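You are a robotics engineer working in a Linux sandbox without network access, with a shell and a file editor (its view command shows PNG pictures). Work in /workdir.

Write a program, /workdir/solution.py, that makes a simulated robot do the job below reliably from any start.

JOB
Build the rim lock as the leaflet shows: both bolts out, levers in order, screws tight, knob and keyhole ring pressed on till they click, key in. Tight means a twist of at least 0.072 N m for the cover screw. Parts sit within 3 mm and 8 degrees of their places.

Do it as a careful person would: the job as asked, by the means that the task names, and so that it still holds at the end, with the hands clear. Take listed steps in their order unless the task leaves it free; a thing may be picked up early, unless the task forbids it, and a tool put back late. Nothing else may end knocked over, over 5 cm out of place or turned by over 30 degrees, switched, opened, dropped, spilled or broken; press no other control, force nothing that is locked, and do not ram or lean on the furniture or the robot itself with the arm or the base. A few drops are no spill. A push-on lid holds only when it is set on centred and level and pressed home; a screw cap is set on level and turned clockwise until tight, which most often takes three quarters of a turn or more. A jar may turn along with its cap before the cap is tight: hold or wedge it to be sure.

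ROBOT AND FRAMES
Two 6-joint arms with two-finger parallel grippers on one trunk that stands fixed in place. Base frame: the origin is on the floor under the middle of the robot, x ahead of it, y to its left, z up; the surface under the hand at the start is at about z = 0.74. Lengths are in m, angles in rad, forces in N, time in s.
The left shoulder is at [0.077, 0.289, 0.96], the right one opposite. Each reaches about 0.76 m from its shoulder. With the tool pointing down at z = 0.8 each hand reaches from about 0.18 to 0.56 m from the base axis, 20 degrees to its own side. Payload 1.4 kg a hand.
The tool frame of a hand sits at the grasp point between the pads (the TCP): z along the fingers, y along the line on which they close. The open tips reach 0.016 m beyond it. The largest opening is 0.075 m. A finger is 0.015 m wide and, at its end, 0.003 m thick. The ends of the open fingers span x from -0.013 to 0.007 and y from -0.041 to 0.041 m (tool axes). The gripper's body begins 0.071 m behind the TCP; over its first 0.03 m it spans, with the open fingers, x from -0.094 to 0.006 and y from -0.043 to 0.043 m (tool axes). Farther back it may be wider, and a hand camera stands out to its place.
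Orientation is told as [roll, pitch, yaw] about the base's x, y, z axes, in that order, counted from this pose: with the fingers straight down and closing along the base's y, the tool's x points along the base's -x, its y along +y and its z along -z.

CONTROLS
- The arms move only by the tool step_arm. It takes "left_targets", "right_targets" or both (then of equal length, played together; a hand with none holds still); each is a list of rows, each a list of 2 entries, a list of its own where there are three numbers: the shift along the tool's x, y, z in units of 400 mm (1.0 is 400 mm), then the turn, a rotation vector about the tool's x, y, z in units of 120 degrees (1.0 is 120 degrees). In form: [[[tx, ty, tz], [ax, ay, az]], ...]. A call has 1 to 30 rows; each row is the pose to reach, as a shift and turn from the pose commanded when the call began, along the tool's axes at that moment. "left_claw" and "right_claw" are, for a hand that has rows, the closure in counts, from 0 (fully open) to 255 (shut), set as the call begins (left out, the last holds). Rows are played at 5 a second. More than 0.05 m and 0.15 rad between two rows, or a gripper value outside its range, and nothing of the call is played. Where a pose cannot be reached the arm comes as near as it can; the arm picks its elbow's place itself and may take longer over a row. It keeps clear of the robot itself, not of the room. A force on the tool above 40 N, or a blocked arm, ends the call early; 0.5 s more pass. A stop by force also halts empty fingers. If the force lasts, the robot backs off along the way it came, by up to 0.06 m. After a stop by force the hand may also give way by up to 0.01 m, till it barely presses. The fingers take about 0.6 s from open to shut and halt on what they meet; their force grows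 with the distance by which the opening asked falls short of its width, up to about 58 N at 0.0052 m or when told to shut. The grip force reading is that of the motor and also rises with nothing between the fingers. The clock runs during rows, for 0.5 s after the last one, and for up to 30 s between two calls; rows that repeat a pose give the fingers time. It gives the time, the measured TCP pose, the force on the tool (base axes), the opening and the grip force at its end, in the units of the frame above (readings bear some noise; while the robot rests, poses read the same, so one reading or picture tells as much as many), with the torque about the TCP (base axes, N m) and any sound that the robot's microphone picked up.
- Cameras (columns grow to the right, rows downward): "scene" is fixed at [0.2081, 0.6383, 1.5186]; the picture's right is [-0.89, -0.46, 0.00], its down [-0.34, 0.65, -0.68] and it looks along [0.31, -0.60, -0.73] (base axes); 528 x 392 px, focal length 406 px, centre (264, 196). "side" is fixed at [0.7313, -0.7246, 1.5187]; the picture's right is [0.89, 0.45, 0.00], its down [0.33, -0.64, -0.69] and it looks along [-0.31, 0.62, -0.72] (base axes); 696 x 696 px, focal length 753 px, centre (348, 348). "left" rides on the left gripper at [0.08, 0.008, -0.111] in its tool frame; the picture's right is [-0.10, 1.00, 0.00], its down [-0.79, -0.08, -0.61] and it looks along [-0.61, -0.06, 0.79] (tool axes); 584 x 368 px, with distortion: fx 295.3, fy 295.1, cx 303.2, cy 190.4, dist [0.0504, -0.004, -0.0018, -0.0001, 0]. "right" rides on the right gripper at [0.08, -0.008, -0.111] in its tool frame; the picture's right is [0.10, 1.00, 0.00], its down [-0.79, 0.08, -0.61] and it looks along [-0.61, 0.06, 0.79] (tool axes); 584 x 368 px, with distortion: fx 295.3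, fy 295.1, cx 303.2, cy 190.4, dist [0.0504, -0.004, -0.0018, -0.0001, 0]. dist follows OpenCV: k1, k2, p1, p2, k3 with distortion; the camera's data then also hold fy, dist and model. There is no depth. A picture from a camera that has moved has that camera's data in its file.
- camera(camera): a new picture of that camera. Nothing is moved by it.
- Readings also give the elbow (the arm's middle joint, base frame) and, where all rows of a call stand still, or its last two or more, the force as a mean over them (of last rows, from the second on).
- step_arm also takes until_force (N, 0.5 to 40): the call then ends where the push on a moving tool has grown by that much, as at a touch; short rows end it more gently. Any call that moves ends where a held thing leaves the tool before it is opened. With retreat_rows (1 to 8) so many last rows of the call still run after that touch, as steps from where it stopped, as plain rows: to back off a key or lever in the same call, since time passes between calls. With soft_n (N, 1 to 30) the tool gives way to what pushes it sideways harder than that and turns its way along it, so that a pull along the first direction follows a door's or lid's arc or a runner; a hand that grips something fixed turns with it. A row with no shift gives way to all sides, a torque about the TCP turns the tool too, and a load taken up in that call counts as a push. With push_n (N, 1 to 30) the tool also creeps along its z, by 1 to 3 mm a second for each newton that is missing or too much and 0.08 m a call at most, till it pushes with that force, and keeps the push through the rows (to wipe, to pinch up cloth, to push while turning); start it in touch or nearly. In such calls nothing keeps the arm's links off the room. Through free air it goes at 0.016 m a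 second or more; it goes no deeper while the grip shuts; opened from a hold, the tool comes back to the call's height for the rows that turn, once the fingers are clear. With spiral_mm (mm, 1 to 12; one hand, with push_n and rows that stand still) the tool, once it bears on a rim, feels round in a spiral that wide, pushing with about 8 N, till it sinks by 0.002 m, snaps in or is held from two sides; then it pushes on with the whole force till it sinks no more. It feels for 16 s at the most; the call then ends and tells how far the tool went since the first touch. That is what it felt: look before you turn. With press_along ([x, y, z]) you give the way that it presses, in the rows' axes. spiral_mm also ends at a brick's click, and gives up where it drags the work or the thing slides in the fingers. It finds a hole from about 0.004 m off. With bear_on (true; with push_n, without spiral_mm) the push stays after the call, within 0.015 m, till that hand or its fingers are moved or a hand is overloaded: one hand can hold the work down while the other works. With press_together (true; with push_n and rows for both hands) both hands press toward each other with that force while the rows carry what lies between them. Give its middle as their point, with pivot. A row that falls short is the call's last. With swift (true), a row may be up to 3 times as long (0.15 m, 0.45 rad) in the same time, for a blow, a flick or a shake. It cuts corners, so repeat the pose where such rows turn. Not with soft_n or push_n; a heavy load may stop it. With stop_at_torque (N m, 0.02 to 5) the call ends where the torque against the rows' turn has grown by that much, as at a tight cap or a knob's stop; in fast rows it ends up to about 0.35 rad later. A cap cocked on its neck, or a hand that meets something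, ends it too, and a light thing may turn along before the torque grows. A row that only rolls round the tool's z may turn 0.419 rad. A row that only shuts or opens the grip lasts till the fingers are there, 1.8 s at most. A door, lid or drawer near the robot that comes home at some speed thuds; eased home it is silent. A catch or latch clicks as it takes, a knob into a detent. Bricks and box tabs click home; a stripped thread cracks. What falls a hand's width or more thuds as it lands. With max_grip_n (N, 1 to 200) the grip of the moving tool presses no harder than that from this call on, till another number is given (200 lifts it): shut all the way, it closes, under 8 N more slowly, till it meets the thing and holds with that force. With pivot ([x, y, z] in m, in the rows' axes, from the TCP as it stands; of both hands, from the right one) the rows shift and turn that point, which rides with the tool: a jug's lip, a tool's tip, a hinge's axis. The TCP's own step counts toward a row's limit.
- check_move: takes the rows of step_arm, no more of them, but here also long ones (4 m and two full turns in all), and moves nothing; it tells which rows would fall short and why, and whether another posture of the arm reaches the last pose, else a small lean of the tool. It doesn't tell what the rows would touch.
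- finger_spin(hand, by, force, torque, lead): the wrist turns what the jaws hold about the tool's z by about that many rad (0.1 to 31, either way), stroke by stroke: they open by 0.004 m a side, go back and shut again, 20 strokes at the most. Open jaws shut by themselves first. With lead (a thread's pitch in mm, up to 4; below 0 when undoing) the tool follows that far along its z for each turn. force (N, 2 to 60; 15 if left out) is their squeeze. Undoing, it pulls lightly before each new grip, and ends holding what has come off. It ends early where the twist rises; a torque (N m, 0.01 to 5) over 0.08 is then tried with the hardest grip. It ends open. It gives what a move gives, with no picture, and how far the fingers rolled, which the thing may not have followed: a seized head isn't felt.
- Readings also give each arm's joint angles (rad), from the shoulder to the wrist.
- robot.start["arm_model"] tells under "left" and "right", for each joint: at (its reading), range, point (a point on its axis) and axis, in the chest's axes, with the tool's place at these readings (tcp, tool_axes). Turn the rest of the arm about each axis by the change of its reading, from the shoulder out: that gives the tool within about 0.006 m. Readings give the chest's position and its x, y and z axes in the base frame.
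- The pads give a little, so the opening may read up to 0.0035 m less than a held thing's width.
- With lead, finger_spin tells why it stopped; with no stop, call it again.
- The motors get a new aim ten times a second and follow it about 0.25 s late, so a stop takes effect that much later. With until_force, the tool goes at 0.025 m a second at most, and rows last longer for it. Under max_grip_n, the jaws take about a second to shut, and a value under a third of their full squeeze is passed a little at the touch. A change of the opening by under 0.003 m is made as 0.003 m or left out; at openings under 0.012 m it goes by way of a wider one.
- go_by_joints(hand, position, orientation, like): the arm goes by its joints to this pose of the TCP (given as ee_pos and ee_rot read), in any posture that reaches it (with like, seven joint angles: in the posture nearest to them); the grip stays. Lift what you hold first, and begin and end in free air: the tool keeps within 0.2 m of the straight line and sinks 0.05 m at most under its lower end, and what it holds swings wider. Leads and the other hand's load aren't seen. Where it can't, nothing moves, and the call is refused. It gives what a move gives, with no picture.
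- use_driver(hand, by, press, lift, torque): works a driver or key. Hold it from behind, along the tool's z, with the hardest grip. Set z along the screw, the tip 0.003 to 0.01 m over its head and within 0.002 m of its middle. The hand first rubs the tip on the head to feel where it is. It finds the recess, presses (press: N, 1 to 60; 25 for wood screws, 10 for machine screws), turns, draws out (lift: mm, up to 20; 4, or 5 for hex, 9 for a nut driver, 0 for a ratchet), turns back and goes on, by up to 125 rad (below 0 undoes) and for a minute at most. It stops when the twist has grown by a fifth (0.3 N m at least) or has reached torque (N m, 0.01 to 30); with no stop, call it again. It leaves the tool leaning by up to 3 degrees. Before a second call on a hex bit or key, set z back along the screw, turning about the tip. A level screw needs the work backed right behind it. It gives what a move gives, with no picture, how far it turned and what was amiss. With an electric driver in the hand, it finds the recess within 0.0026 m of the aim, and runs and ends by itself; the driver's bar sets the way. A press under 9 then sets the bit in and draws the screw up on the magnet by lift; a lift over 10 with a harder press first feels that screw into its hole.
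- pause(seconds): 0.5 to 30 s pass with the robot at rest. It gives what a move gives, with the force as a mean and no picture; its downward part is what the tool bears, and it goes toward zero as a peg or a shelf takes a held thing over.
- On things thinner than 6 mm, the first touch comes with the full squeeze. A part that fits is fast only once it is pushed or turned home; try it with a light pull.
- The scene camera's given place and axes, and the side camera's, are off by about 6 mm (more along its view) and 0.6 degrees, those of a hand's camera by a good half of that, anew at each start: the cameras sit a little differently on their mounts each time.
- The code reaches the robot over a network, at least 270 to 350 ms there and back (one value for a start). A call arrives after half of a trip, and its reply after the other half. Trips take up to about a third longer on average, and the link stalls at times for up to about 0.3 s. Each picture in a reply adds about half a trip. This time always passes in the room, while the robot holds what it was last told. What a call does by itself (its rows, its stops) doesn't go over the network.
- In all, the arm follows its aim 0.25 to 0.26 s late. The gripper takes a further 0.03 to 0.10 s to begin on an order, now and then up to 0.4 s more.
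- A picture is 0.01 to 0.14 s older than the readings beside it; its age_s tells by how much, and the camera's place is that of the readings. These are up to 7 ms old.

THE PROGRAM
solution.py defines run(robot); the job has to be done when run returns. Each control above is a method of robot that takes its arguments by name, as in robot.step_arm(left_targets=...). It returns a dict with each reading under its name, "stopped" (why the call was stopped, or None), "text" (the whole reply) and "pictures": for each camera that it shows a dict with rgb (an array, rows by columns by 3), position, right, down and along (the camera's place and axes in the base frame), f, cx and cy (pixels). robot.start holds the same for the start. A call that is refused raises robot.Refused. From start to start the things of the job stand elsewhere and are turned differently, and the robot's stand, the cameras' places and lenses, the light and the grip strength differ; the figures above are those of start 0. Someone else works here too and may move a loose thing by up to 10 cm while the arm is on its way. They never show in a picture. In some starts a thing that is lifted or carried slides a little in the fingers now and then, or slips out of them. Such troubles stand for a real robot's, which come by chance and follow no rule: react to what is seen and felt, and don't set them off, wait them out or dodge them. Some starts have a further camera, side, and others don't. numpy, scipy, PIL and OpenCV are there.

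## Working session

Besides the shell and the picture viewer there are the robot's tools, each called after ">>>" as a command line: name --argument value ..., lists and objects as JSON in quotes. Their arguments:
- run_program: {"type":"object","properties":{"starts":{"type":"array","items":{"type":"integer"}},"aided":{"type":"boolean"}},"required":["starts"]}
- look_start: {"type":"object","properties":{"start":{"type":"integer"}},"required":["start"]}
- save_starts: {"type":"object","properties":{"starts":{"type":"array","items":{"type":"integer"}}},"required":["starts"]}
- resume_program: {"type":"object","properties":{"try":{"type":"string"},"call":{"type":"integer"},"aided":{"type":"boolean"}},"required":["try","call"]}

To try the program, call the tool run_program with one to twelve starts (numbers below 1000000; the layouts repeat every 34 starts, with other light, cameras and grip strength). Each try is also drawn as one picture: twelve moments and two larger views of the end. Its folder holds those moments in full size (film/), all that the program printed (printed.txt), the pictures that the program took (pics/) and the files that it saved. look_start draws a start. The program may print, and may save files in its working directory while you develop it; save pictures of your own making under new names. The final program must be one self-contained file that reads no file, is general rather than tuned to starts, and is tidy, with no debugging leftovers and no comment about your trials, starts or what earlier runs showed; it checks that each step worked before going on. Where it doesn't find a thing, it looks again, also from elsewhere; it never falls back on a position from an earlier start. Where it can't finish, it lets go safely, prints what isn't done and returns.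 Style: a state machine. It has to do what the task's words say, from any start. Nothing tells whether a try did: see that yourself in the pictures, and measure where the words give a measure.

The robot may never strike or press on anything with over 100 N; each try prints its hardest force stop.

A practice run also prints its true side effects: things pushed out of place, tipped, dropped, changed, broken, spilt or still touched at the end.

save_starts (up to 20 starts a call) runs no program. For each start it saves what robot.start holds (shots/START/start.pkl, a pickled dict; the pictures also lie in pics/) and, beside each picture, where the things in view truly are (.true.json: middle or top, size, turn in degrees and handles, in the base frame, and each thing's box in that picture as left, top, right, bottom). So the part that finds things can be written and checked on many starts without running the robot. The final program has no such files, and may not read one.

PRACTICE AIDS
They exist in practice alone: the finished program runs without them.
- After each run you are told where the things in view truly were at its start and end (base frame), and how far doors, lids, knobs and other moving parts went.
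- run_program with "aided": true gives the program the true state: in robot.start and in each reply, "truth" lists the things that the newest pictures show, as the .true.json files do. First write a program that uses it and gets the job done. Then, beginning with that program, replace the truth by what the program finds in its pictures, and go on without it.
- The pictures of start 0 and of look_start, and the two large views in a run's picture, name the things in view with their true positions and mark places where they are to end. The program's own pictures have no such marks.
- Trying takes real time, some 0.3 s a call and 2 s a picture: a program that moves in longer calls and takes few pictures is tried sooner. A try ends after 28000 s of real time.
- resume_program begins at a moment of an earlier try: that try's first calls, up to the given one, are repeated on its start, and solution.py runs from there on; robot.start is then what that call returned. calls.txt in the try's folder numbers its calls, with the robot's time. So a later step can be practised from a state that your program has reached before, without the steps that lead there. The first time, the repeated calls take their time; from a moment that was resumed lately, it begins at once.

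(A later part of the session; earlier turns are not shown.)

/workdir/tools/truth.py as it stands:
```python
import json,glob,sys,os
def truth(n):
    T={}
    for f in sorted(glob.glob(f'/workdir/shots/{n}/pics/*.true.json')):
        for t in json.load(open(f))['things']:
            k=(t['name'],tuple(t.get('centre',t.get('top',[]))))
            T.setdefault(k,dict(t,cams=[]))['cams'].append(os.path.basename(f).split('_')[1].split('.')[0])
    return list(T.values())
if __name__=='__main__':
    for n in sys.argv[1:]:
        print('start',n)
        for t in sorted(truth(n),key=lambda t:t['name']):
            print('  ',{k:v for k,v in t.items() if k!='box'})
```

View /workdir/runs/003_start0/film.png

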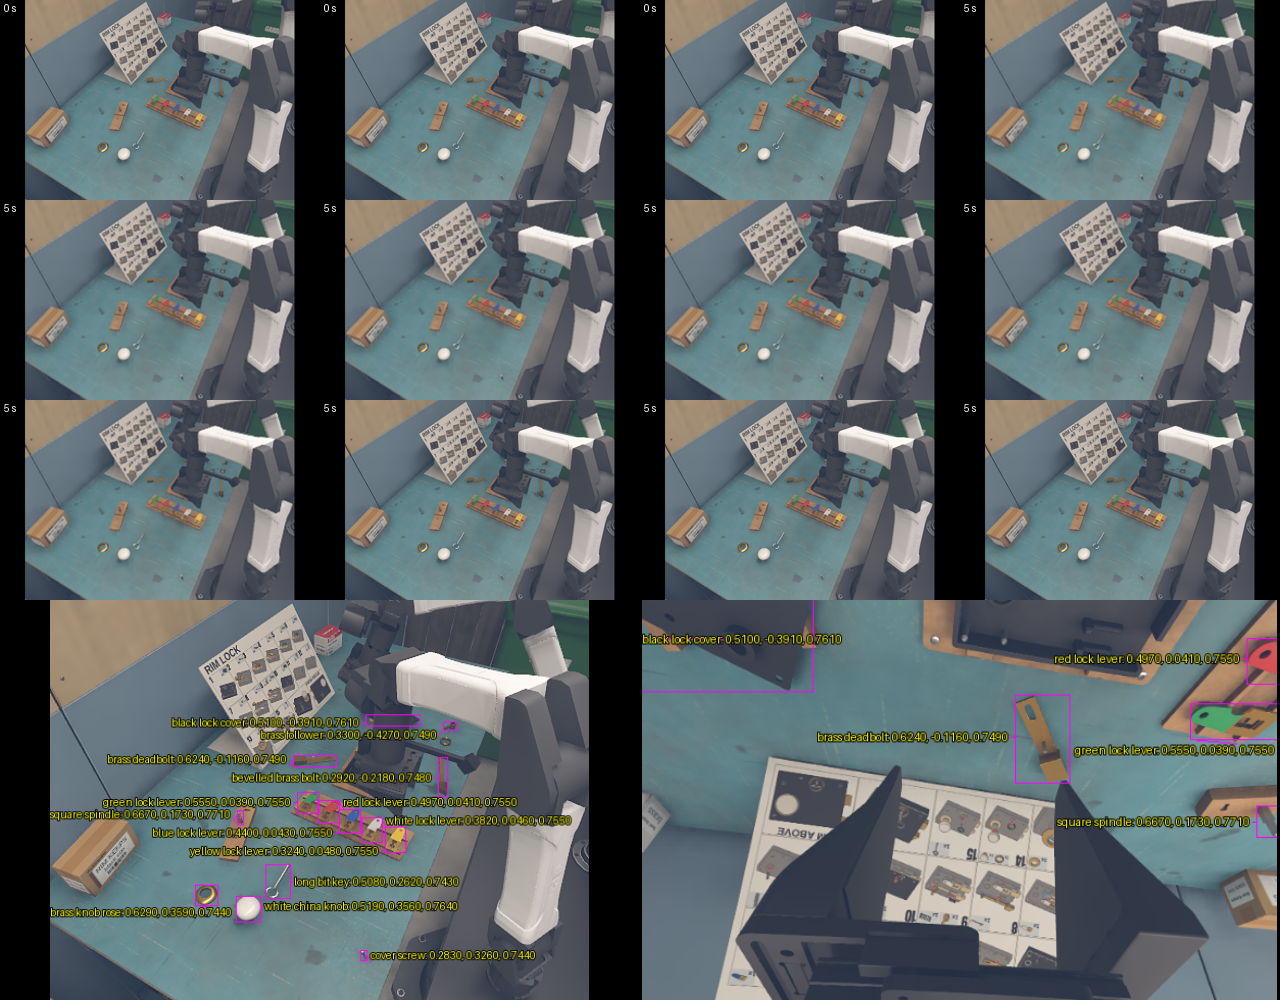

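View /workdir/runs/003_start0/pics/006_right.png

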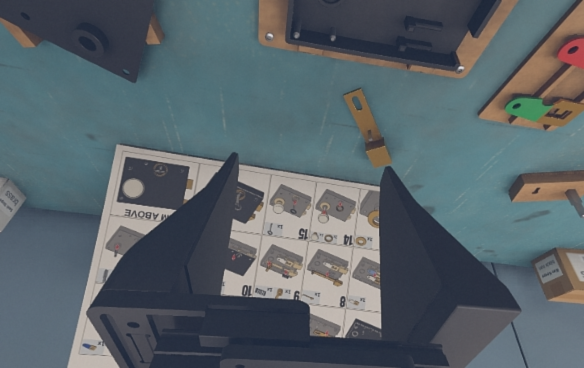

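```bash
cd /workdir; cat > tools/stats.py <<'E'
import sys; sys.path.insert(0,'/workdir/tools')
from truth import truth
import numpy as np, pickle
from collections import defaultdict
D=defaultdict(list)
for n in range(34):
    T=truth(n)
    for t in T: D[t['name']].append((n,*t['centre'],t['yaw'],t['tilt'],*t['size']))
    lv=sorted([t for t in T if 'lever' in t['name']],key=lambda t:t['centre'][0])
    s=pickle.load(open(f'/workdir/shots/{n}/start.pkl','rb'))
    print(n,len(T),''.join(t['name'][0] for t in lv),lv[0]['centre'],lv[-1]['centre'],lv[0]['yaw'],s['chest position'],s['pictures']['scene']['position'].round(2),s['pictures']['scene']['rgb'].shape[:2],s['pictures']['right']['rgb'].shape[:2],s['pictures']['right']['f'])
for k,v in D.items():
    v=np.array(v); print(k,len(v),v[:,1:].min(0),v[:,1:].max(0))
E
python3 tools/stats.py
```

```text
0 16 ywbrg [0.324, 0.048, 0.755] [0.555, 0.039, 0.755] -92.0 [0.0, -0.0, 0.9601] [0.21 0.64 1.52] (392, 528) (368, 584) 295.3
1 16 ywbrg [0.388, 0.101, 0.755] [0.62, 0.1, 0.755] -90.0 [-0.0002, 0.0, 0.9601] [0.76 0.44 1.61] (392, 528) (368, 584) 295.3
2 16 ywbrg [0.34, 0.077, 0.755] [0.572, 0.075, 0.755] -91.0 [-0.0002, 0.0001, 0.96] [ 0.62 -1.03  1.58] (392, 528) (368, 584) 295.3
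3 16 ywbrg [0.329, 0.04, 0.755] [0.561, 0.04, 0.755] -90.0 [0.0002, 0.0002, 0.9599] [0.6  0.6  1.57] (392, 528) (368, 584) 295.3
4 16 ywbrg [0.269, 0.102, 0.755] [0.5, 0.095, 0.755] -92.0 [-0.0002, -0.0, 0.9601] [0.21 0.71 1.57] (392, 528) (368, 584) 295.3
5 16 ywbrg [0.394, 0.069, 0.755] [0.625, 0.086, 0.755] -86.0 [-0.0002, -0.0, 0.9601] [ 0.09 -0.74  1.45] (392, 528) (368, 584) 295.3
6 16 ywbrg [0.394, 0.0, 0.755] [0.626, 0.003, 0.755] -89.0 [0.0, 0.0001, 0.96] [0.01 0.42 1.69] (392, 528) (368, 584) 295.3
7 16 ywbrg [0.329, 0.04, 0.755] [0.561, 0.04, 0.755] -90.0 [-0.0, -0.0001, 0.96] [0.75 0.45 1.54] (392, 528) (368, 584) 295.3
8 16 ywbrg [0.351, 0.197, 0.755] [0.581, 0.167, 0.755] -98.0 [0.0001, -0.0001, 0.9599] [0.52 0.67 1.58] (392, 528) (368, 584) 295.3
9 16 ywbrg [0.379, 0.09, 0.755] [0.611, 0.09, 0.755] -90.0 [0.0001, -0.0, 0.96] [ 0.18 -0.8   1.47] (392, 528) (368, 584) 295.3
10 16 ywbrg [0.379, 0.09, 0.755] [0.611, 0.09, 0.755] -90.0 [-0.0001, 0.0001, 0.9601] [-0.17 -1.31  1.85] (392, 528) (368, 584) 295.3
11 16 ywbrg [0.397, 0.033, 0.755] [0.628, 0.046, 0.755] -87.0 [0.0001, 0.0001, 0.9601] [ 0.15 -1.11  1.58] (392, 528) (368, 584) 295.3
12 16 ywbrg [0.404, -0.012, 0.755] [0.636, -0.026, 0.755] -94.0 [-0.0001, -0.0, 0.96] [0.84 0.63 1.49] (392, 528) (368, 584) 295.3
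13 16 ywbrg [0.405, 0.177, 0.755] [0.637, 0.173, 0.755] -91.0 [-0.0001, 0.0, 0.9602] [ 0.19 -0.7   1.52] (392, 528) (368, 584) 295.3
14 16 ywbrg [0.314, 0.145, 0.755] [0.546, 0.151, 0.755] -89.0 [-0.0002, -0.0001, 0.96] [0.66 0.7  1.48] (392, 528) (368, 584) 295.3
15 16 ywbrg [0.316, 0.097, 0.755] [0.548, 0.092, 0.755] -91.0 [-0.0, -0.0001, 0.9601] [ 0.09 -0.75  1.5 ] (392, 528) (368, 584) 295.3
16 16 ywbrg [0.346, 0.176, 0.755] [0.578, 0.173, 0.755] -91.0 [0.0001, 0.0002, 0.96] [ 0.55 -0.68  1.45] (392, 528) (368, 584) 295.3
17 16 ywbrg [0.305, 0.041, 0.755] [0.537, 0.041, 0.755] -90.0 [-0.0001, -0.0, 0.9598] [0.61 0.69 1.41] (392, 528) (368, 584) 295.3
18 16 ywbrg [0.361, 0.0, 0.755] [0.593, -0.017, 0.755] -94.0 [0.0001, -0.0002, 0.96] [ 0.54 -0.89  1.39] (392, 528) (368, 584) 295.3
19 16 ywbrg [0.329, -0.01, 0.755] [0.561, -0.01, 0.755] -90.0 [-0.0, 0.0001, 0.9601] [-0.02 -0.82  1.39] (392, 528) (368, 584) 295.3
20 16 ywbrg [0.279, 0.142, 0.755] [0.511, 0.147, 0.755] -89.0 [-0.0001, 0.0, 0.9599] [ 0.63 -0.59  1.62] (392, 528) (368, 584) 295.3
21 16 ywbrg [0.295, -0.046, 0.755] [0.527, -0.055, 0.755] -92.0 [0.0001, 0.0, 0.9601] [ 0.53 -0.72  1.56] (392, 528) (368, 584) 295.3
22 16 ywbrg [0.404, 0.112, 0.755] [0.636, 0.113, 0.755] -90.0 [-0.0001, 0.0001, 0.9601] [0.13 0.7  1.53] (392, 528) (368, 584) 295.3
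23 16 ywbrg [0.355, 0.11, 0.755] [0.587, 0.121, 0.755] -87.0 [0.0001, 0.0001, 0.96] [0.69 0.72 1.53] (392, 528) (368, 584) 295.3
24 16 ywbrg [0.245, 0.068, 0.755] [0.477, 0.062, 0.755] -92.0 [-0.0001, -0.0001, 0.96] [0.52 0.73 1.49] (392, 528) (368, 584) 295.3
25 16 ywbrg [0.333, 0.13, 0.755] [0.565, 0.112, 0.755] -95.0 [0.0001, 0.0, 0.9599] [ 0.15 -0.95  1.77] (392, 528) (368, 584) 295.3
26 16 ywbrg [0.356, -0.006, 0.755] [0.588, -0.001, 0.755] -89.0 [0.0001, -0.0, 0.96] [0.72 0.52 1.63] (392, 528) (368, 584) 295.3
27 16 ywbrg [0.353, 0.077, 0.755] [0.583, 0.1, 0.755] -84.0 [-0.0001, 0.0, 0.96] [0.84 0.62 1.44] (392, 528) (368, 584) 295.3
28 16 ywbrg [0.429, 0.09, 0.755] [0.661, 0.09, 0.755] -90.0 [0.0001, -0.0, 0.9601] [0.24 0.55 1.67] (392, 528) (368, 584) 295.3
29 16 ywbrg [0.391, 0.264, 0.755] [0.623, 0.261, 0.755] -91.0 [0.0, 0.0, 0.96] [0.53 0.85 1.43] (392, 528) (368, 584) 295.3
30 16 ywbrg [0.394, 0.079, 0.755] [0.625, 0.063, 0.755] -94.0 [-0.0001, -0.0001, 0.9601] [0.27 0.62 1.6 ] (392, 528) (368, 584) 295.3
31 16 ywbrg [0.326, 0.182, 0.755] [0.558, 0.186, 0.755] -89.0 [-0.0002, 0.0001, 0.9599] [0.64 0.8  1.41] (392, 528) (368, 584) 295.3
32 16 ywbrg [0.252, 0.144, 0.755] [0.48, 0.186, 0.755] -80.0 [0.0001, -0.0, 0.9598] [0.66 0.83 1.9 ] (392, 528) (368, 584) 295.3
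33 16 ywbrg [0.351, 0.082, 0.755] [0.583, 0.089, 0.755] -88.0 [-0.0001, -0.0001, 0.9599] [0.71 0.67 1.47] (392, 528) (368, 584) 295.3
brass deadbolt 34 [ 2.15e-01 -3.91e-01  7.49e-01 -1.47e+02  0.00e+00  1.16e-01  2.40e-02
  1.90e-02] [6.24e-01 3.33e-01 7.49e-01 1.59e+02 0.00e+00 1.16e-01 2.40e-02 1.90e-02]
red lock lever 34 [ 4.19e-01 -5.20e-02  7.55e-01 -9.80e+01  0.00e+00  7.30e-02  2.80e-02
  3.00e-03] [ 6.03e-01  2.62e-01  7.55e-01 -8.00e+01  0.00e+00  7.30e-02  2.80e-02
  3.00e-03]
yellow lock lever 34 [ 2.45e-01 -4.60e-02  7.55e-01 -9.80e+01  0.00e+00  7.30e-02  2.80e-02
  3.00e-03] [ 4.29e-01  2.64e-01  7.55e-01 -8.00e+01  0.00e+00  7.30e-02  2.80e-02
  3.00e-03]
green lock lever 34 [ 4.77e-01 -5.50e-02  7.55e-01 -9.80e+01  0.00e+00  7.30e-02  2.80e-02
  3.00e-03] [ 6.61e-01  2.61e-01  7.55e-01 -8.00e+01  0.00e+00  7.30e-02  2.80e-02
  3.00e-03]
blue lock lever 34 [ 3.61e-01 -5.00e-02  7.55e-01 -9.80e+01  0.00e+00  7.30e-02  2.80e-02
  3.00e-03] [ 5.45e-01  2.63e-01  7.55e-01 -8.00e+01  0.00e+00  7.30e-02  2.80e-02
  3.00e-03]
white lock lever 34 [ 3.03e-01 -4.80e-02  7.55e-01 -9.80e+01  0.00e+00  7.30e-02  2.80e-02
  3.00e-03] [ 4.87e-01  2.63e-01  7.55e-01 -8.00e+01  0.00e+00  7.30e-02  2.80e-02
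  3.00e-03]
bevelled brass bolt 34 [ 2.22e-01 -4.51e-01  7.48e-01 -1.75e+02  0.00e+00  1.45e-01  2.00e-02
  1.60e-02] [5.14e-01 5.00e-02 7.48e-01 1.79e+02 0.00e+00 1.45e-01 2.00e-02 1.60e-02]
latch spring 32 [ 2.30e-01 -4.33e-01  7.46e-01 -1.76e+02  0.00e+00  2.70e-02  1.20e-02
  1.20e-02] [6.52e-01 1.00e-01 7.46e-01 1.78e+02 0.00e+00 2.70e-02 1.20e-02 1.20e-02]
brass follower 34 [ 2.07e-01 -5.17e-01  7.49e-01 -1.78e+02  0.00e+00  1.80e-02  4.00e-02
  1.80e-02] [6.48e-01 1.39e-01 7.50e-01 1.37e+02 4.00e+00 1.80e-02 4.00e-02 1.80e-02]
black lock cover 34 [ 2.83e-01 -4.58e-01  7.47e-01 -1.79e+02  0.00e+00  1.50e-01  1.12e-01
  1.40e-02] [ 6.26e-01 -1.37e-01  7.61e-01  1.75e+02  1.30e+01  1.50e-01  1.12e-01
  1.40e-02]
square spindle 34 [ 4.15e-01  1.15e-01  7.71e-01 -1.24e+02  0.00e+00  8.00e-03  8.00e-03
  5.40e-02] [ 6.67e-01  4.15e-01  7.71e-01 -5.50e+01  0.00e+00  8.00e-03  8.00e-03
  5.40e-02]
brass knob rose 34 [ 2.88e-01 -1.97e-01  7.44e-01 -1.69e+02  0.00e+00  4.60e-02  4.60e-02
  8.00e-03] [7.86e-01 5.05e-01 7.44e-01 1.80e+02 0.00e+00 4.60e-02 4.60e-02 8.00e-03]
long bit key 34 [ 2.40e-01 -2.64e-01  7.43e-01 -1.80e+02  9.00e+01  3.20e-02  1.40e-02
  8.50e-02] [6.90e-01 4.54e-01 7.47e-01 1.46e+02 9.70e+01 3.20e-02 1.40e-02 8.50e-02]
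cover screw 67 [ 2.14e-01 -1.35e-01  7.43e-01 -1.78e+02  7.90e+01  9.00e-03  9.00e-03
  1.80e-02] [7.17e-01 4.89e-01 7.47e-01 1.67e+02 1.11e+02 9.00e-03 9.00e-03 1.80e-02]
white china knob 34 [ 2.40e-01 -1.21e-01  7.64e-01 -1.64e+02  0.00e+00  4.90e-02  4.90e-02
  4.80e-02] [7.49e-01 4.26e-01 7.64e-01 1.68e+02 0.00e+00 4.90e-02 4.90e-02 4.80e-02]
brass keyhole ring 3 [ 4.45e-01 -4.68e-01  7.44e-01 -1.57e+02  0.00e+00  3.30e-02  3.30e-02
  9.00e-03] [ 4.99e-01 -1.00e-01  7.44e-01  1.67e+02  0.00e+00  3.30e-02  3.30e-02
  9.00e-03]
```

```bash
cd /workdir; python3 -c "
from PIL import Image
W=Image.new('RGB',(528*3,392*3))
for i,n in enumerate(range(1,10)):
    a=Image.open(f'shots/{n}/pics/000_scene.png').resize((528,392)); W.paste(a,((i%3)*528,(i//3)*392))
W.save('/tmp/a.png')
"
```

```text
(no output)
```

View /tmp/a.png

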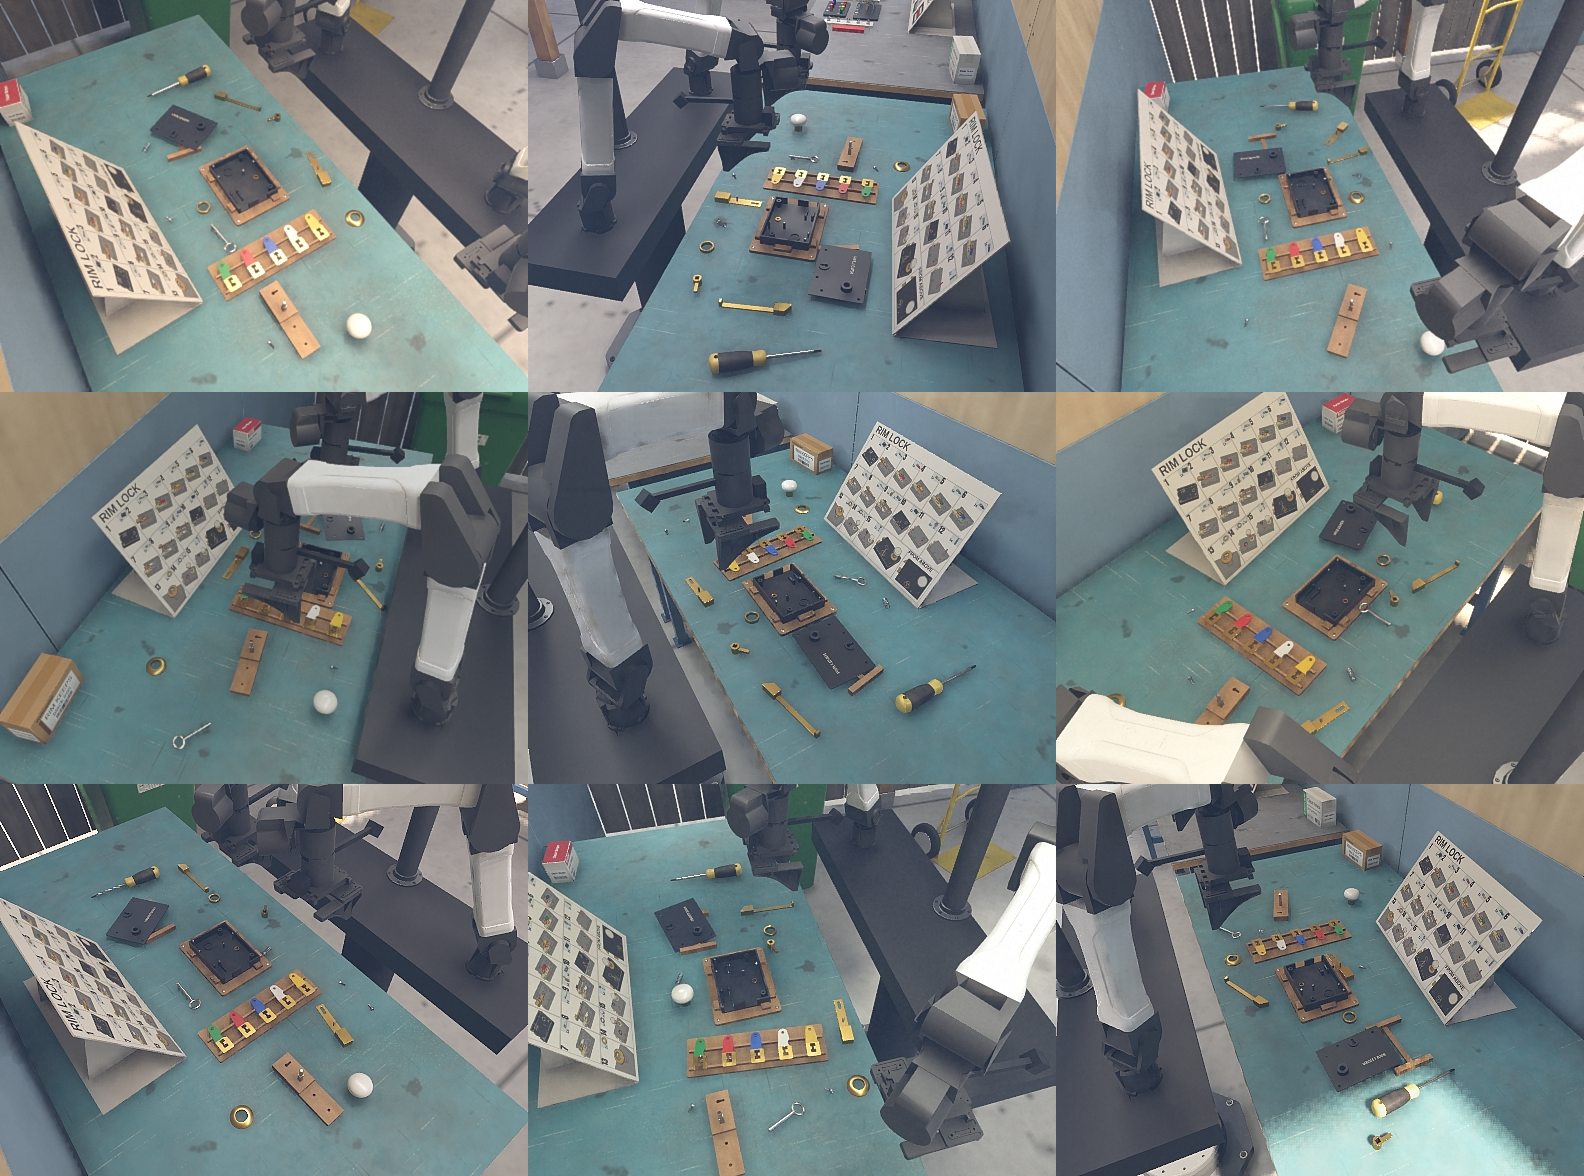

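```bash
cd /workdir; mkdir -p dev; cat > dev/kin0.py <<'E'
import numpy as np, time, pickle
from scipy.spatial.transform import Rotation as Rot
R0=np.diag([-1.,1,-1])
def rot(rpy): return Rot.from_euler('xyz',rpy).as_matrix()@R0
def rpy(R): return Rot.from_matrix(R@R0).as_euler('xyz')
def rv(v): return Rot.from_rotvec(v).as_matrix()
def logR(R): return Rot.from_matrix(R).as_rotvec()
J=[0,1,3,4,5,6]
class Kin:
    def __init__(s,m,chest):
        s.at=np.array(m['at'])[J]; s.lim=np.array(m['range'])[J]
        s.pt=np.array(m['point'])[J]+chest; s.ax=np.array(m['axis'])[J]; s.ax/=np.linalg.norm(s.ax,axis=1)[:,None]
        s.p=np.array(m['tcp'])+chest
        u,_,v=np.linalg.svd(np.array(m['tool_axes']).T); s.R=u@v
    def fk(s,q,jac=False):
        R=np.eye(3); t=np.zeros(3); A=[];P=[]
        for i in range(6):
            A.append(R@s.ax[i]); P.append(R@s.pt[i]+t)
            r=rv(s.ax[i]*(q[i]-s.at[i])); t=t+R@(s.pt[i]-r@s.pt[i]); R=R@r
        p=R@s.p+t
        if not jac: return p,R@s.R
        A=np.array(A); return p,R@s.R,np.vstack([np.cross(A,p-np.array(P)).T,A.T])
    def ik(s,p,R,q=None):
        q=s.at.copy() if q is None else q.copy()
        for _ in range(60):
            pp,RR,Jc=s.fk(q,True); e=np.r_[p-pp,0.3*logR(R@RR.T)]; Jc[3:]*=0.3
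            if np.linalg.norm(e)<1e-4: return q
            d=np.linalg.solve(Jc.T@Jc+1e-4*np.eye(6),Jc.T@e); d*=min(1,0.4/np.abs(d).max())
            q=np.clip(q+d,s.lim[:,0]+.03,s.lim[:,1]-.03)
        return None
class Hand:
    def __init__(s,robot,n):
        s.r=robot; s.n=n; st=robot.start; s.upd(st)
        s.kin=Kin(st['arm_model'][n],np.array(st['chest position'])) if 'arm_model' in st else None
    def upd(s,r):
        s.p=np.array(r[s.n+'_ee_pos']); s.R=rot(r[s.n+'_ee_rot']); s.last=r
        if s.n+'_joint angles' in r: s.q=np.array(r[s.n+'_joint angles'])[J]
    def move(s,p,R=None,step=0.03,astep=0.12,hold=0,claw=None,**kw):
        R=s.R if R is None else R
        d=s.R.T@(np.asarray(p)-s.p); w=logR(s.R.T@R)
        n=int(min(30-hold,max(1,np.ceil(np.linalg.norm(d)/step),np.ceil(np.linalg.norm(w)/astep))))
        rows=[[list(d*min(1,(i+1)/n)/0.4),list(w*min(1,(i+1)/n)/np.radians(120))] for i in range(n+hold)]
        if claw is not None: kw[s.n+'_claw']=claw
        r=s.r.step_arm(**{s.n+'_targets':rows},**kw); s.upd(r); return r
    def shot(s): return s.r.camera(camera=s.n)['pictures'][s.n]
E
cat > /tmp/t.py <<'E'
import sys; sys.path.insert(0,'/workdir/dev')
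from kin0 import *
s=pickle.load(open('/workdir/shots/0/start.pkl','rb'))
k=Kin(s['arm_model']['right'],np.array(s['chest position']))
print(k.fk(np.array([0.227, 0.607, 1.218, 1.025, 1.632, 0.215])))
# leaflet corners
def ray(c,u,v):
    p=s['pictures'][c]; d=p['along']+p['right']*(u-p['cx'])/p['f']+p['down']*(v-p['cy'])/p['f']; return p['position'],d
for c,u,v in [('scene',130+895/6,545/6),('scene',212,166),('side',471,696),('side',590,413)]:
    o,d=ray(c,u,v); print(o+d*(0.742-o[2])/d[2])
for pitch in [0,10,20,30,45,60]:
  for z in [0.75,0.80,0.9]:
    R=rot([0,-np.radians(pitch),0]); ok=[x for x in np.arange(0.1,0.9,0.01) if k.ik(np.array([x,-0.3,z]),R) is not None]
    print(pitch,z,ok and (round(ok[0],2),round(ok[-1],2)))
E
python3 /tmp/t.py
```

```text
(array([ 0.49941349, -0.19930658,  0.9305996 ]), array([[-0.95600808, -0.00361314,  0.29331809],
       [-0.00225748,  0.99998515,  0.00496021],
       [-0.29333166,  0.00407984, -0.95600204]]))
[ 0.71674144 -0.45873837  0.742     ]
[ 0.71925881 -0.03354257  0.742     ]
[ 0.71849376 -0.43021425  0.742     ]
[ 0.73232195 -0.02050234  0.742     ]
0 0.75 (np.float64(0.13), np.float64(0.55))
0 0.8 (np.float64(0.1), np.float64(0.54))
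0 0.9 (np.float64(0.1), np.float64(0.51))
10 0.75 (np.float64(0.17), np.float64(0.59))
10 0.8 (np.float64(0.12), np.float64(0.58))
10 0.9 (np.float64(0.1), np.float64(0.56))
20 0.75 (np.float64(0.21), np.float64(0.63))
20 0.8 (np.float64(0.17), np.float64(0.63))
20 0.9 (np.float64(0.1), np.float64(0.6))
30 0.75 (np.float64(0.26), np.float64(0.67))
30 0.8 (np.float64(0.23), np.float64(0.67))
30 0.9 (np.float64(0.1), np.float64(0.64))
45 0.75 (np.float64(0.32), np.float64(0.73))
45 0.8 (np.float64(0.31), np.float64(0.73))
45 0.9 (np.float64(0.18), np.float64(0.71))
60 0.75 (np.float64(0.39), np.float64(0.77))
60 0.8 (np.float64(0.36), np.float64(0.78))
60 0.9 (np.float64(0.25), np.float64(0.77))
```

```bash
cd /workdir; cat >> /tmp/t.py <<'E'
for (c,u,v),y in [(('scene',145.5,66.7),-0.03),(('scene',237,3.3),-0.45)]:
    o,d=ray(c,u,v); print(o+d*(y-o[1])/d[1])
E
python3 /tmp/t.py | tail -2
cat dev/kin0.py > solution.py; cat >> solution.py <<'E'
def run(robot):
    h=Hand(robot,'right')
    a=np.array([0.72,0,0.742]); b=np.array([0.865,0,1.0]); up=(b-a)/np.linalg.norm(b-a); n=np.array([-up[2],0,up[0]])
    R=rot([0,-np.radians(45),0])
    h.move([0.55,-0.24,0.98],R)
    for s_ in [0.24,0.15,0.07]:
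        for y in ([-0.10,-0.24,-0.38]):
            t=a+up*s_; t[1]=y
            d=R@np.array([-0.40,0,0.917])
            cam=t-d*0.175
            p=cam-R@np.array([0.08,-0.008,-0.111])
            print(p,(p-a)@n,h.kin.ik(p,R) is not None)
            h.move(p+n*0.03,R); h.move(p,R); print(h.p, h.last['stopped'])
            h.shot()
            h.move(p+n*0.03,R)
E
```

```text
[ 0.8785782 -0.03       1.0066848]
[ 0.86322471 -0.45        1.01016858]
```

>>> run_program --starts '[0]'

```text
start 0: the program ran to its end; ended at 39 s after 37 calls; force stops 0; side effects: none; picture: runs/004_start0/film.png
truly, at the start (base frame, m): brass deadbolt middle [0.624, -0.116, 0.749], turned -144.0 degrees; red lock lever middle [0.497, 0.041, 0.755], turned -92.0 degrees; yellow lock lever middle [0.324, 0.048, 0.755], turned -92.0 degrees; green lock lever middle [0.555, 0.039, 0.755], turned -92.0 degrees; blue lock lever middle [0.44, 0.043, 0.755], turned -92.0 degrees; white lock lever middle [0.382, 0.046, 0.755], turned -92.0 degrees; bevelled brass bolt middle [0.292, -0.218, 0.748], turned -72.0 degrees; latch spring middle [0.378, -0.342, 0.746], turned 1.0 degrees; brass follower middle [0.33, -0.427, 0.749], turned -38.0 degrees; black lock cover middle [0.51, -0.391, 0.761], turned -26.0 degrees; square spindle middle [0.667, 0.173, 0.771], turned -72.0 degrees; brass knob rose middle [0.629, 0.359, 0.744], turned -6.0 degrees; long bit key middle [0.508, 0.262, 0.743], turned -180.0 degrees; cover screw middle [0.283, 0.326, 0.744], turned 142.0 degrees; cover screw middle [0.345, -0.135, 0.743], turned 165.0 degrees; white china knob middle [0.519, 0.356, 0.764], turned -110.0 degrees
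truly, at the end (base frame, m): brass deadbolt middle [0.624, -0.116, 0.749], turned -144.0 degrees; red lock lever middle [0.497, 0.041, 0.755], turned -92.0 degrees; yellow lock lever middle [0.324, 0.048, 0.755], turned -92.0 degrees; green lock lever middle [0.555, 0.039, 0.755], turned -92.0 degrees; blue lock lever middle [0.44, 0.043, 0.755], turned -92.0 degrees; white lock lever middle [0.382, 0.046, 0.755], turned -92.0 degrees; bevelled brass bolt middle [0.292, -0.218, 0.748], turned -72.0 degrees; latch spring middle [0.378, -0.342, 0.746], turned 1.0 degrees; brass follower middle [0.33, -0.427, 0.749], turned -38.0 degrees; black lock cover middle [0.51, -0.391, 0.761], turned -26.0 degrees; square spindle middle [0.667, 0.173, 0.771], turned -72.0 degrees; brass knob rose middle [0.629, 0.359, 0.744], turned -6.0 degrees; long bit key middle [0.508, 0.262, 0.743], turned -180.0 degrees; cover screw middle [0.283, 0.326, 0.744], turned 142.0 degrees; cover screw middle [0.345, -0.135, 0.743], turned 165.0 degrees; white china knob middle [0.519, 0.356, 0.764], turned -110.0 degrees
[ 0.80967265 -0.092       0.9932766 ] 0.04493788699617787 False
[ 0.6629 -0.171   0.9932] None
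[ 0.80967265 -0.232       0.9932766 ] 0.04493788699617787 False
[ 0.6651 -0.171   0.9908] None
[ 0.80967265 -0.372       0.9932766 ] 0.04493788699617787 False
[ 0.6692 -0.1831  0.9888] None
[ 0.76557801 -0.092       0.91481857] 0.044937886996177866 False
[ 0.6747 -0.1884  0.9863] None
[ 0.76557801 -0.232       0.91481857] 0.044937886996177866 False
[ 0.6803 -0.1849  0.9715] None
[ 0.76557801 -0.372       0.91481857] 0.044937886996177866 False
[ 0.6943 -0.2328  0.9606] None
[ 0.72638279 -0.092       0.84507809] 0.04493788699617783 False
[ 0.7023 -0.1633  0.8988] None
[ 0.72638279 -0.232       0.84507809] 0.04493788699617783 False
[ 0.7248 -0.2319  0.8539] None
[ 0.72638279 -0.372       0.84507809] 0.04493788699617783 False
[ 0.7227 -0.3736  0.8494] None
```

```bash
cd /workdir; ls runs/004_start0/pics | tr '\n' ' '; python3 -c "
from PIL import Image
import glob
f=sorted(glob.glob('runs/004_start0/pics/*right.png'))[1:]
W=Image.new('RGB',(584*2,368*2))
for i,n in enumerate([0,5,7,8]):
    a=Image.open(f[n]).rotate(180); W.paste(a,((i%2)*584,(i//2)*368))
W.save('/tmp/a.png')
"
```

```text
000_left.json 000_left.png 000_right.json 000_right.png 000_scene.json 000_scene.png 000_side.json 000_side.png 005_right.json 005_right.png 009_right.json 009_right.png 014_right.json 014_right.png 019_right.json 019_right.png 023_right.json 023_right.png 028_right.json 028_right.png 033_right.json 033_right.png 038_right.json 038_right.png 042_right.json 042_right.png 
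```

View /tmp/a.png

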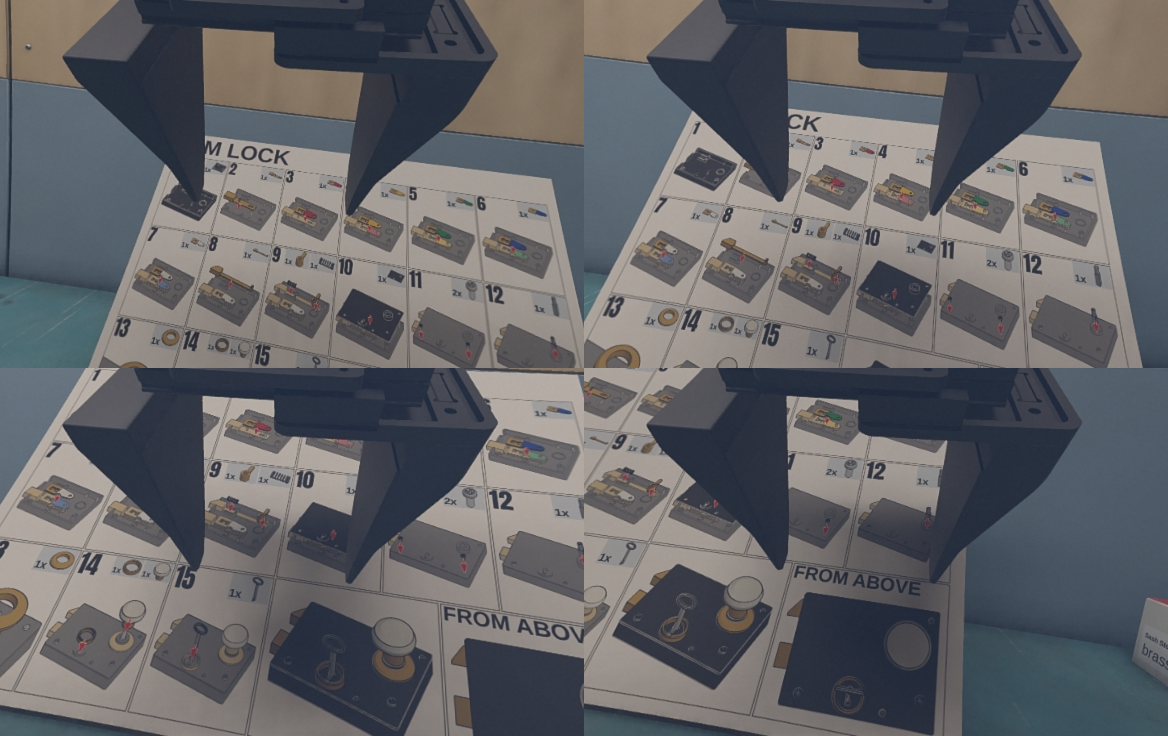

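```bash
cd /workdir; cat dev/kin0.py > solution.py; cat >> solution.py <<'E'
def run(robot):
    h=Hand(robot,'right')
    a=np.array([0.725,0,0.742]); b=np.array([0.872,0,1.008]); up=(b-a)/np.linalg.norm(b-a); n=np.array([-up[2],0,up[0]])
    h.move([0.55,-0.24,0.98],rot([0,-1,0]))
    for s_,y in [(0.225,-0.13),(0.225,-0.2),(0.225,-0.36),(0.14,-0.37),(0.14,-0.23),(0.14,-0.17),(0.14,-0.1),(0.06,-0.1),(0.06,-0.17),(0.06,-0.3),(0.06,-0.39)]:
        t=a+up*s_; t[1]=y
        best=None
        for dist in np.arange(0.15,0.3,0.01):
            for pitch in [45,55,65,75,85]:
                R=Rot.from_euler('z',np.arctan2(y+0.3,0.7)).as_matrix()@rot([0,-np.radians(pitch),0])
                d=R@np.array([-0.55,0.06,0.83])
                p=t-d*dist-R@np.array([0.08,-0.008,-0.111])
                if (p-a)@n>0.03 and p[2]>0.8 and h.kin.ik(p,R,h.q) is not None: best=(p,R); break
            if best: break
        print(round(dist,2),pitch,end='; ')
        p,R=best
        h.move(p+n*0.02,R); h.move(p,R)
        h.shot()
        h.move(p+n*0.02,R)
E
```

```text
(no output)
```

>>> run_program --starts '[0]'

```text
start 0: the program ran to its end; ended at 49 s after 45 calls; force stops 0; side effects: none; picture: runs/005_start0/film.png
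truly, at the start (base frame, m): brass deadbolt middle [0.624, -0.116, 0.749], turned -144.0 degrees; red lock lever middle [0.497, 0.041, 0.755], turned -92.0 degrees; yellow lock lever middle [0.324, 0.048, 0.755], turned -92.0 degrees; green lock lever middle [0.555, 0.039, 0.755], turned -92.0 degrees; blue lock lever middle [0.44, 0.043, 0.755], turned -92.0 degrees; white lock lever middle [0.382, 0.046, 0.755], turned -92.0 degrees; bevelled brass bolt middle [0.292, -0.218, 0.748], turned -72.0 degrees; latch spring middle [0.378, -0.342, 0.746], turned 1.0 degrees; brass follower middle [0.33, -0.427, 0.749], turned -38.0 degrees; black lock cover middle [0.51, -0.391, 0.761], turned -26.0 degrees; square spindle middle [0.667, 0.173, 0.771], turned -72.0 degrees; brass knob rose middle [0.629, 0.359, 0.744], turned -6.0 degrees; long bit key middle [0.508, 0.262, 0.743], turned -180.0 degrees; cover screw middle [0.283, 0.326, 0.744], turned 142.0 degrees; cover screw middle [0.345, -0.135, 0.743], turned 165.0 degrees; white china knob middle [0.519, 0.356, 0.764], turned -110.0 degrees
truly, at the end (base frame, m): brass deadbolt middle [0.624, -0.116, 0.749], turned -144.0 degrees; red lock lever middle [0.497, 0.041, 0.755], turned -92.0 degrees; yellow lock lever middle [0.324, 0.048, 0.755], turned -92.0 degrees; green lock lever middle [0.555, 0.039, 0.755], turned -92.0 degrees; blue lock lever middle [0.44, 0.043, 0.755], turned -92.0 degrees; white lock lever middle [0.382, 0.046, 0.755], turned -92.0 degrees; bevelled brass bolt middle [0.292, -0.218, 0.748], turned -72.0 degrees; latch spring middle [0.378, -0.342, 0.746], turned 1.0 degrees; brass follower middle [0.33, -0.427, 0.749], turned -38.0 degrees; black lock cover middle [0.51, -0.391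, 0.761], turned -26.0 degrees; square spindle middle [0.667, 0.173, 0.771], turned -72.0 degrees; brass knob rose middle [0.629, 0.359, 0.744], turned -6.0 degrees; long bit key middle [0.508, 0.262, 0.743], turned -180.0 degrees; cover screw middle [0.283, 0.326, 0.744], turned 142.0 degrees; cover screw middle [0.345, -0.135, 0.743], turned 165.0 degrees; white china knob middle [0.519, 0.356, 0.764], turned -110.0 degrees
0.18 75; 0.18 75; 0.18 75; 0.18 55; 0.18 55; 0.18 65; 0.18 65; 0.18 55; 0.17 55; 0.17 45; 0.17 45;
```

```bash
cd /workdir; python3 -c "
from PIL import Image, ImageEnhance
import glob
f=sorted(glob.glob('runs/005_start0/pics/*right.png'))[1:]
W=Image.new('RGB',(600*3,520*2))
for i,n in enumerate([0,1,4,5,7,8]):
    a=Image.open(f[n]).rotate(180).crop((130,90,430,350)).resize((600,520),Image.LANCZOS); a=ImageEnhance.Brightness(a).enhance(1.7); W.paste(a,((i%3)*600,(i//3)*520))
W.save('/tmp/a.png')
"
```

```text
(no output)
```

View /tmp/a.png

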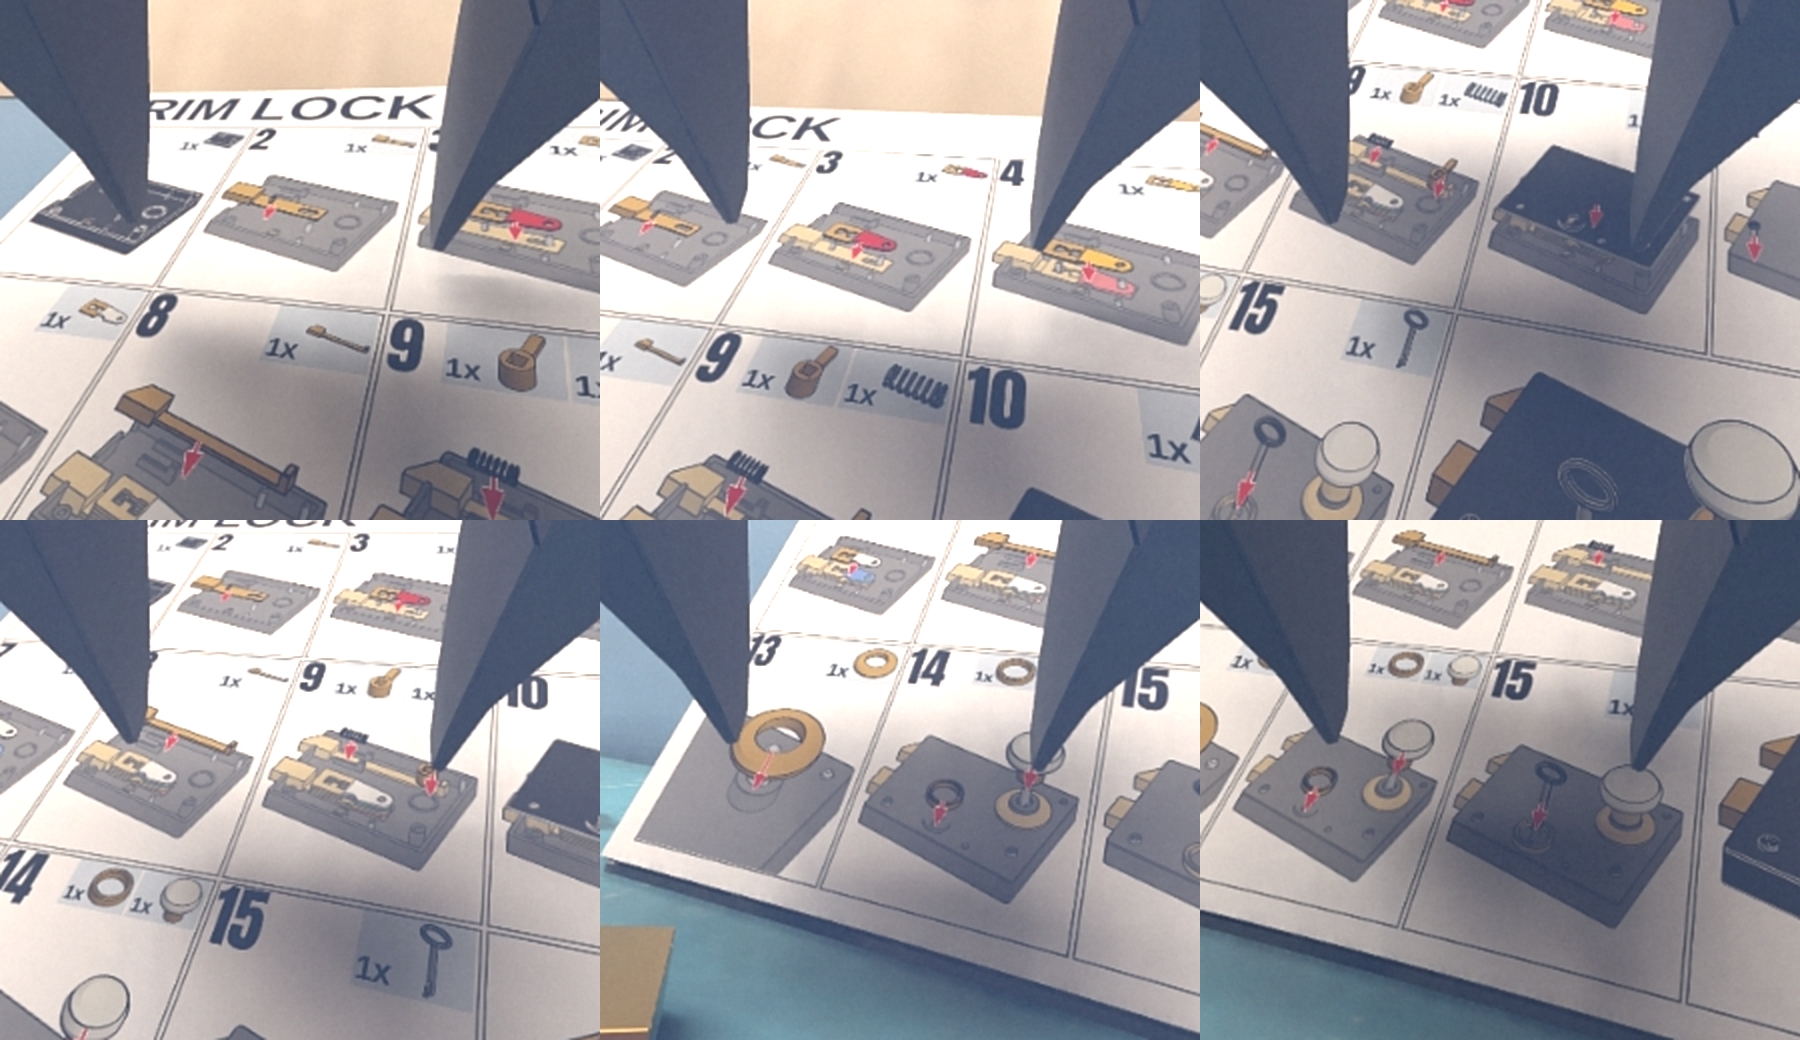

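```bash
cd /workdir; cat dev/kin0.py > solution.py; cat >> solution.py <<'E'
LOG=[]
def shot(h,tag):
    r=h.r.pause(seconds=0.5); h.upd(r)
    p=h.shot(); LOG.append(dict(tag=tag,hand=h.n,pic=p,p=h.p,R=h.R,q=h.q,op=r[h.n+'_opening'],F=r[h.n+'_wrist_force']))
def look(h,t,yaw,pitch,dist,tag,aim=(-0.42,0,0.9)):
    R=rot([0,-np.radians(pitch),0]); R=Rot.from_euler('z',yaw,degrees=True).as_matrix()@R
    a=np.array(aim)/np.linalg.norm(aim)
    p=np.array(t)-R@a*dist-R@np.array([0.08,0,-0.111])
    if p[2]<0.80 or h.kin.ik(p,R,h.q) is None: print('skip',tag,yaw,pitch,end='; '); return
    if np.linalg.norm(p-h.p)>0.08 and min(p[2],h.p[2])<0.85:
        h.move([h.p[0],h.p[1],max(h.p[2],0.85)]); 
        pp=np.array([p[0],p[1],max(p[2],0.85)])
        if h.kin.ik(pp,R,h.q) is not None: h.move(pp,R)
    h.move(p,R); shot(h,tag)
def run(robot):
    h=Hand(robot,'right'); l=Hand(robot,'left')
    l.move([0.3,0.3,0.93])
    c=[0.455,-0.165,0.755]
    for yaw,pitch,d in [(0,0,0.25),(0,-15,0.2),(0,10,0.19),(45,0,0.2),(90,0,0.2),(120,-15,0.2),(-45,0,0.2),(-85,0,0.2),(-85,-20,0.2)]:
        look(h,c,yaw,pitch,d,'case')
    for tag,c in [('cover',[0.51,-0.391,0.76]),('driver',[0.47,-0.6,0.75]),('follower',[0.33,-0.427,0.749]),('spring',[0.37,-0.342,0.746]),('latch',[0.292,-0.218,0.748]),('screw',[0.345,-0.135,0.743])]:
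        for yaw,pitch in [(0,0),(60,-10),(-70,10)]:
            look(h,c,yaw,pitch,0.195,tag)
    for yaw,pitch in [(0,0),(30,10),(-10,20)]: look(h,[0.624,-0.116,0.749],yaw,pitch,0.2,'dead')
    h.move([0.35,-0.3,0.93],rot([0,0,0]))
    for claw in [0,60,120,180,220,255]:
        h.move(h.p,claw=claw,hold=4); shot(h,'claw')
    h=l
    for tag,c in [('lever',[0.382,0.046,0.755]),('lever',[0.497,0.041,0.755]),('key',[0.508,0.262,0.743]),('screw',[0.283,0.326,0.744])]:
        for yaw,pitch in [(0,0),(60,-10),(-70,10)]:
            look(h,c,yaw,pitch,0.195,tag)
    for tag,c in [('knob',[0.519,0.356,0.764]),('rose',[0.629,0.359,0.744]),('spindle',[0.667,0.19,0.771])]:
        for yaw,pitch in [(0,0),(30,20),(-20,35)]:
            look(h,c,yaw,pitch,0.21,tag)
    h.move([0.35,0.3,0.93],rot([0,0,0]))
    for claw in [0,60,120,180,220,255]:
        h.move(h.p,claw=claw,hold=4); shot(h,'claw')
    pickle.dump(LOG,open('log.pkl','wb'))
E
```

```text
(no output)
```

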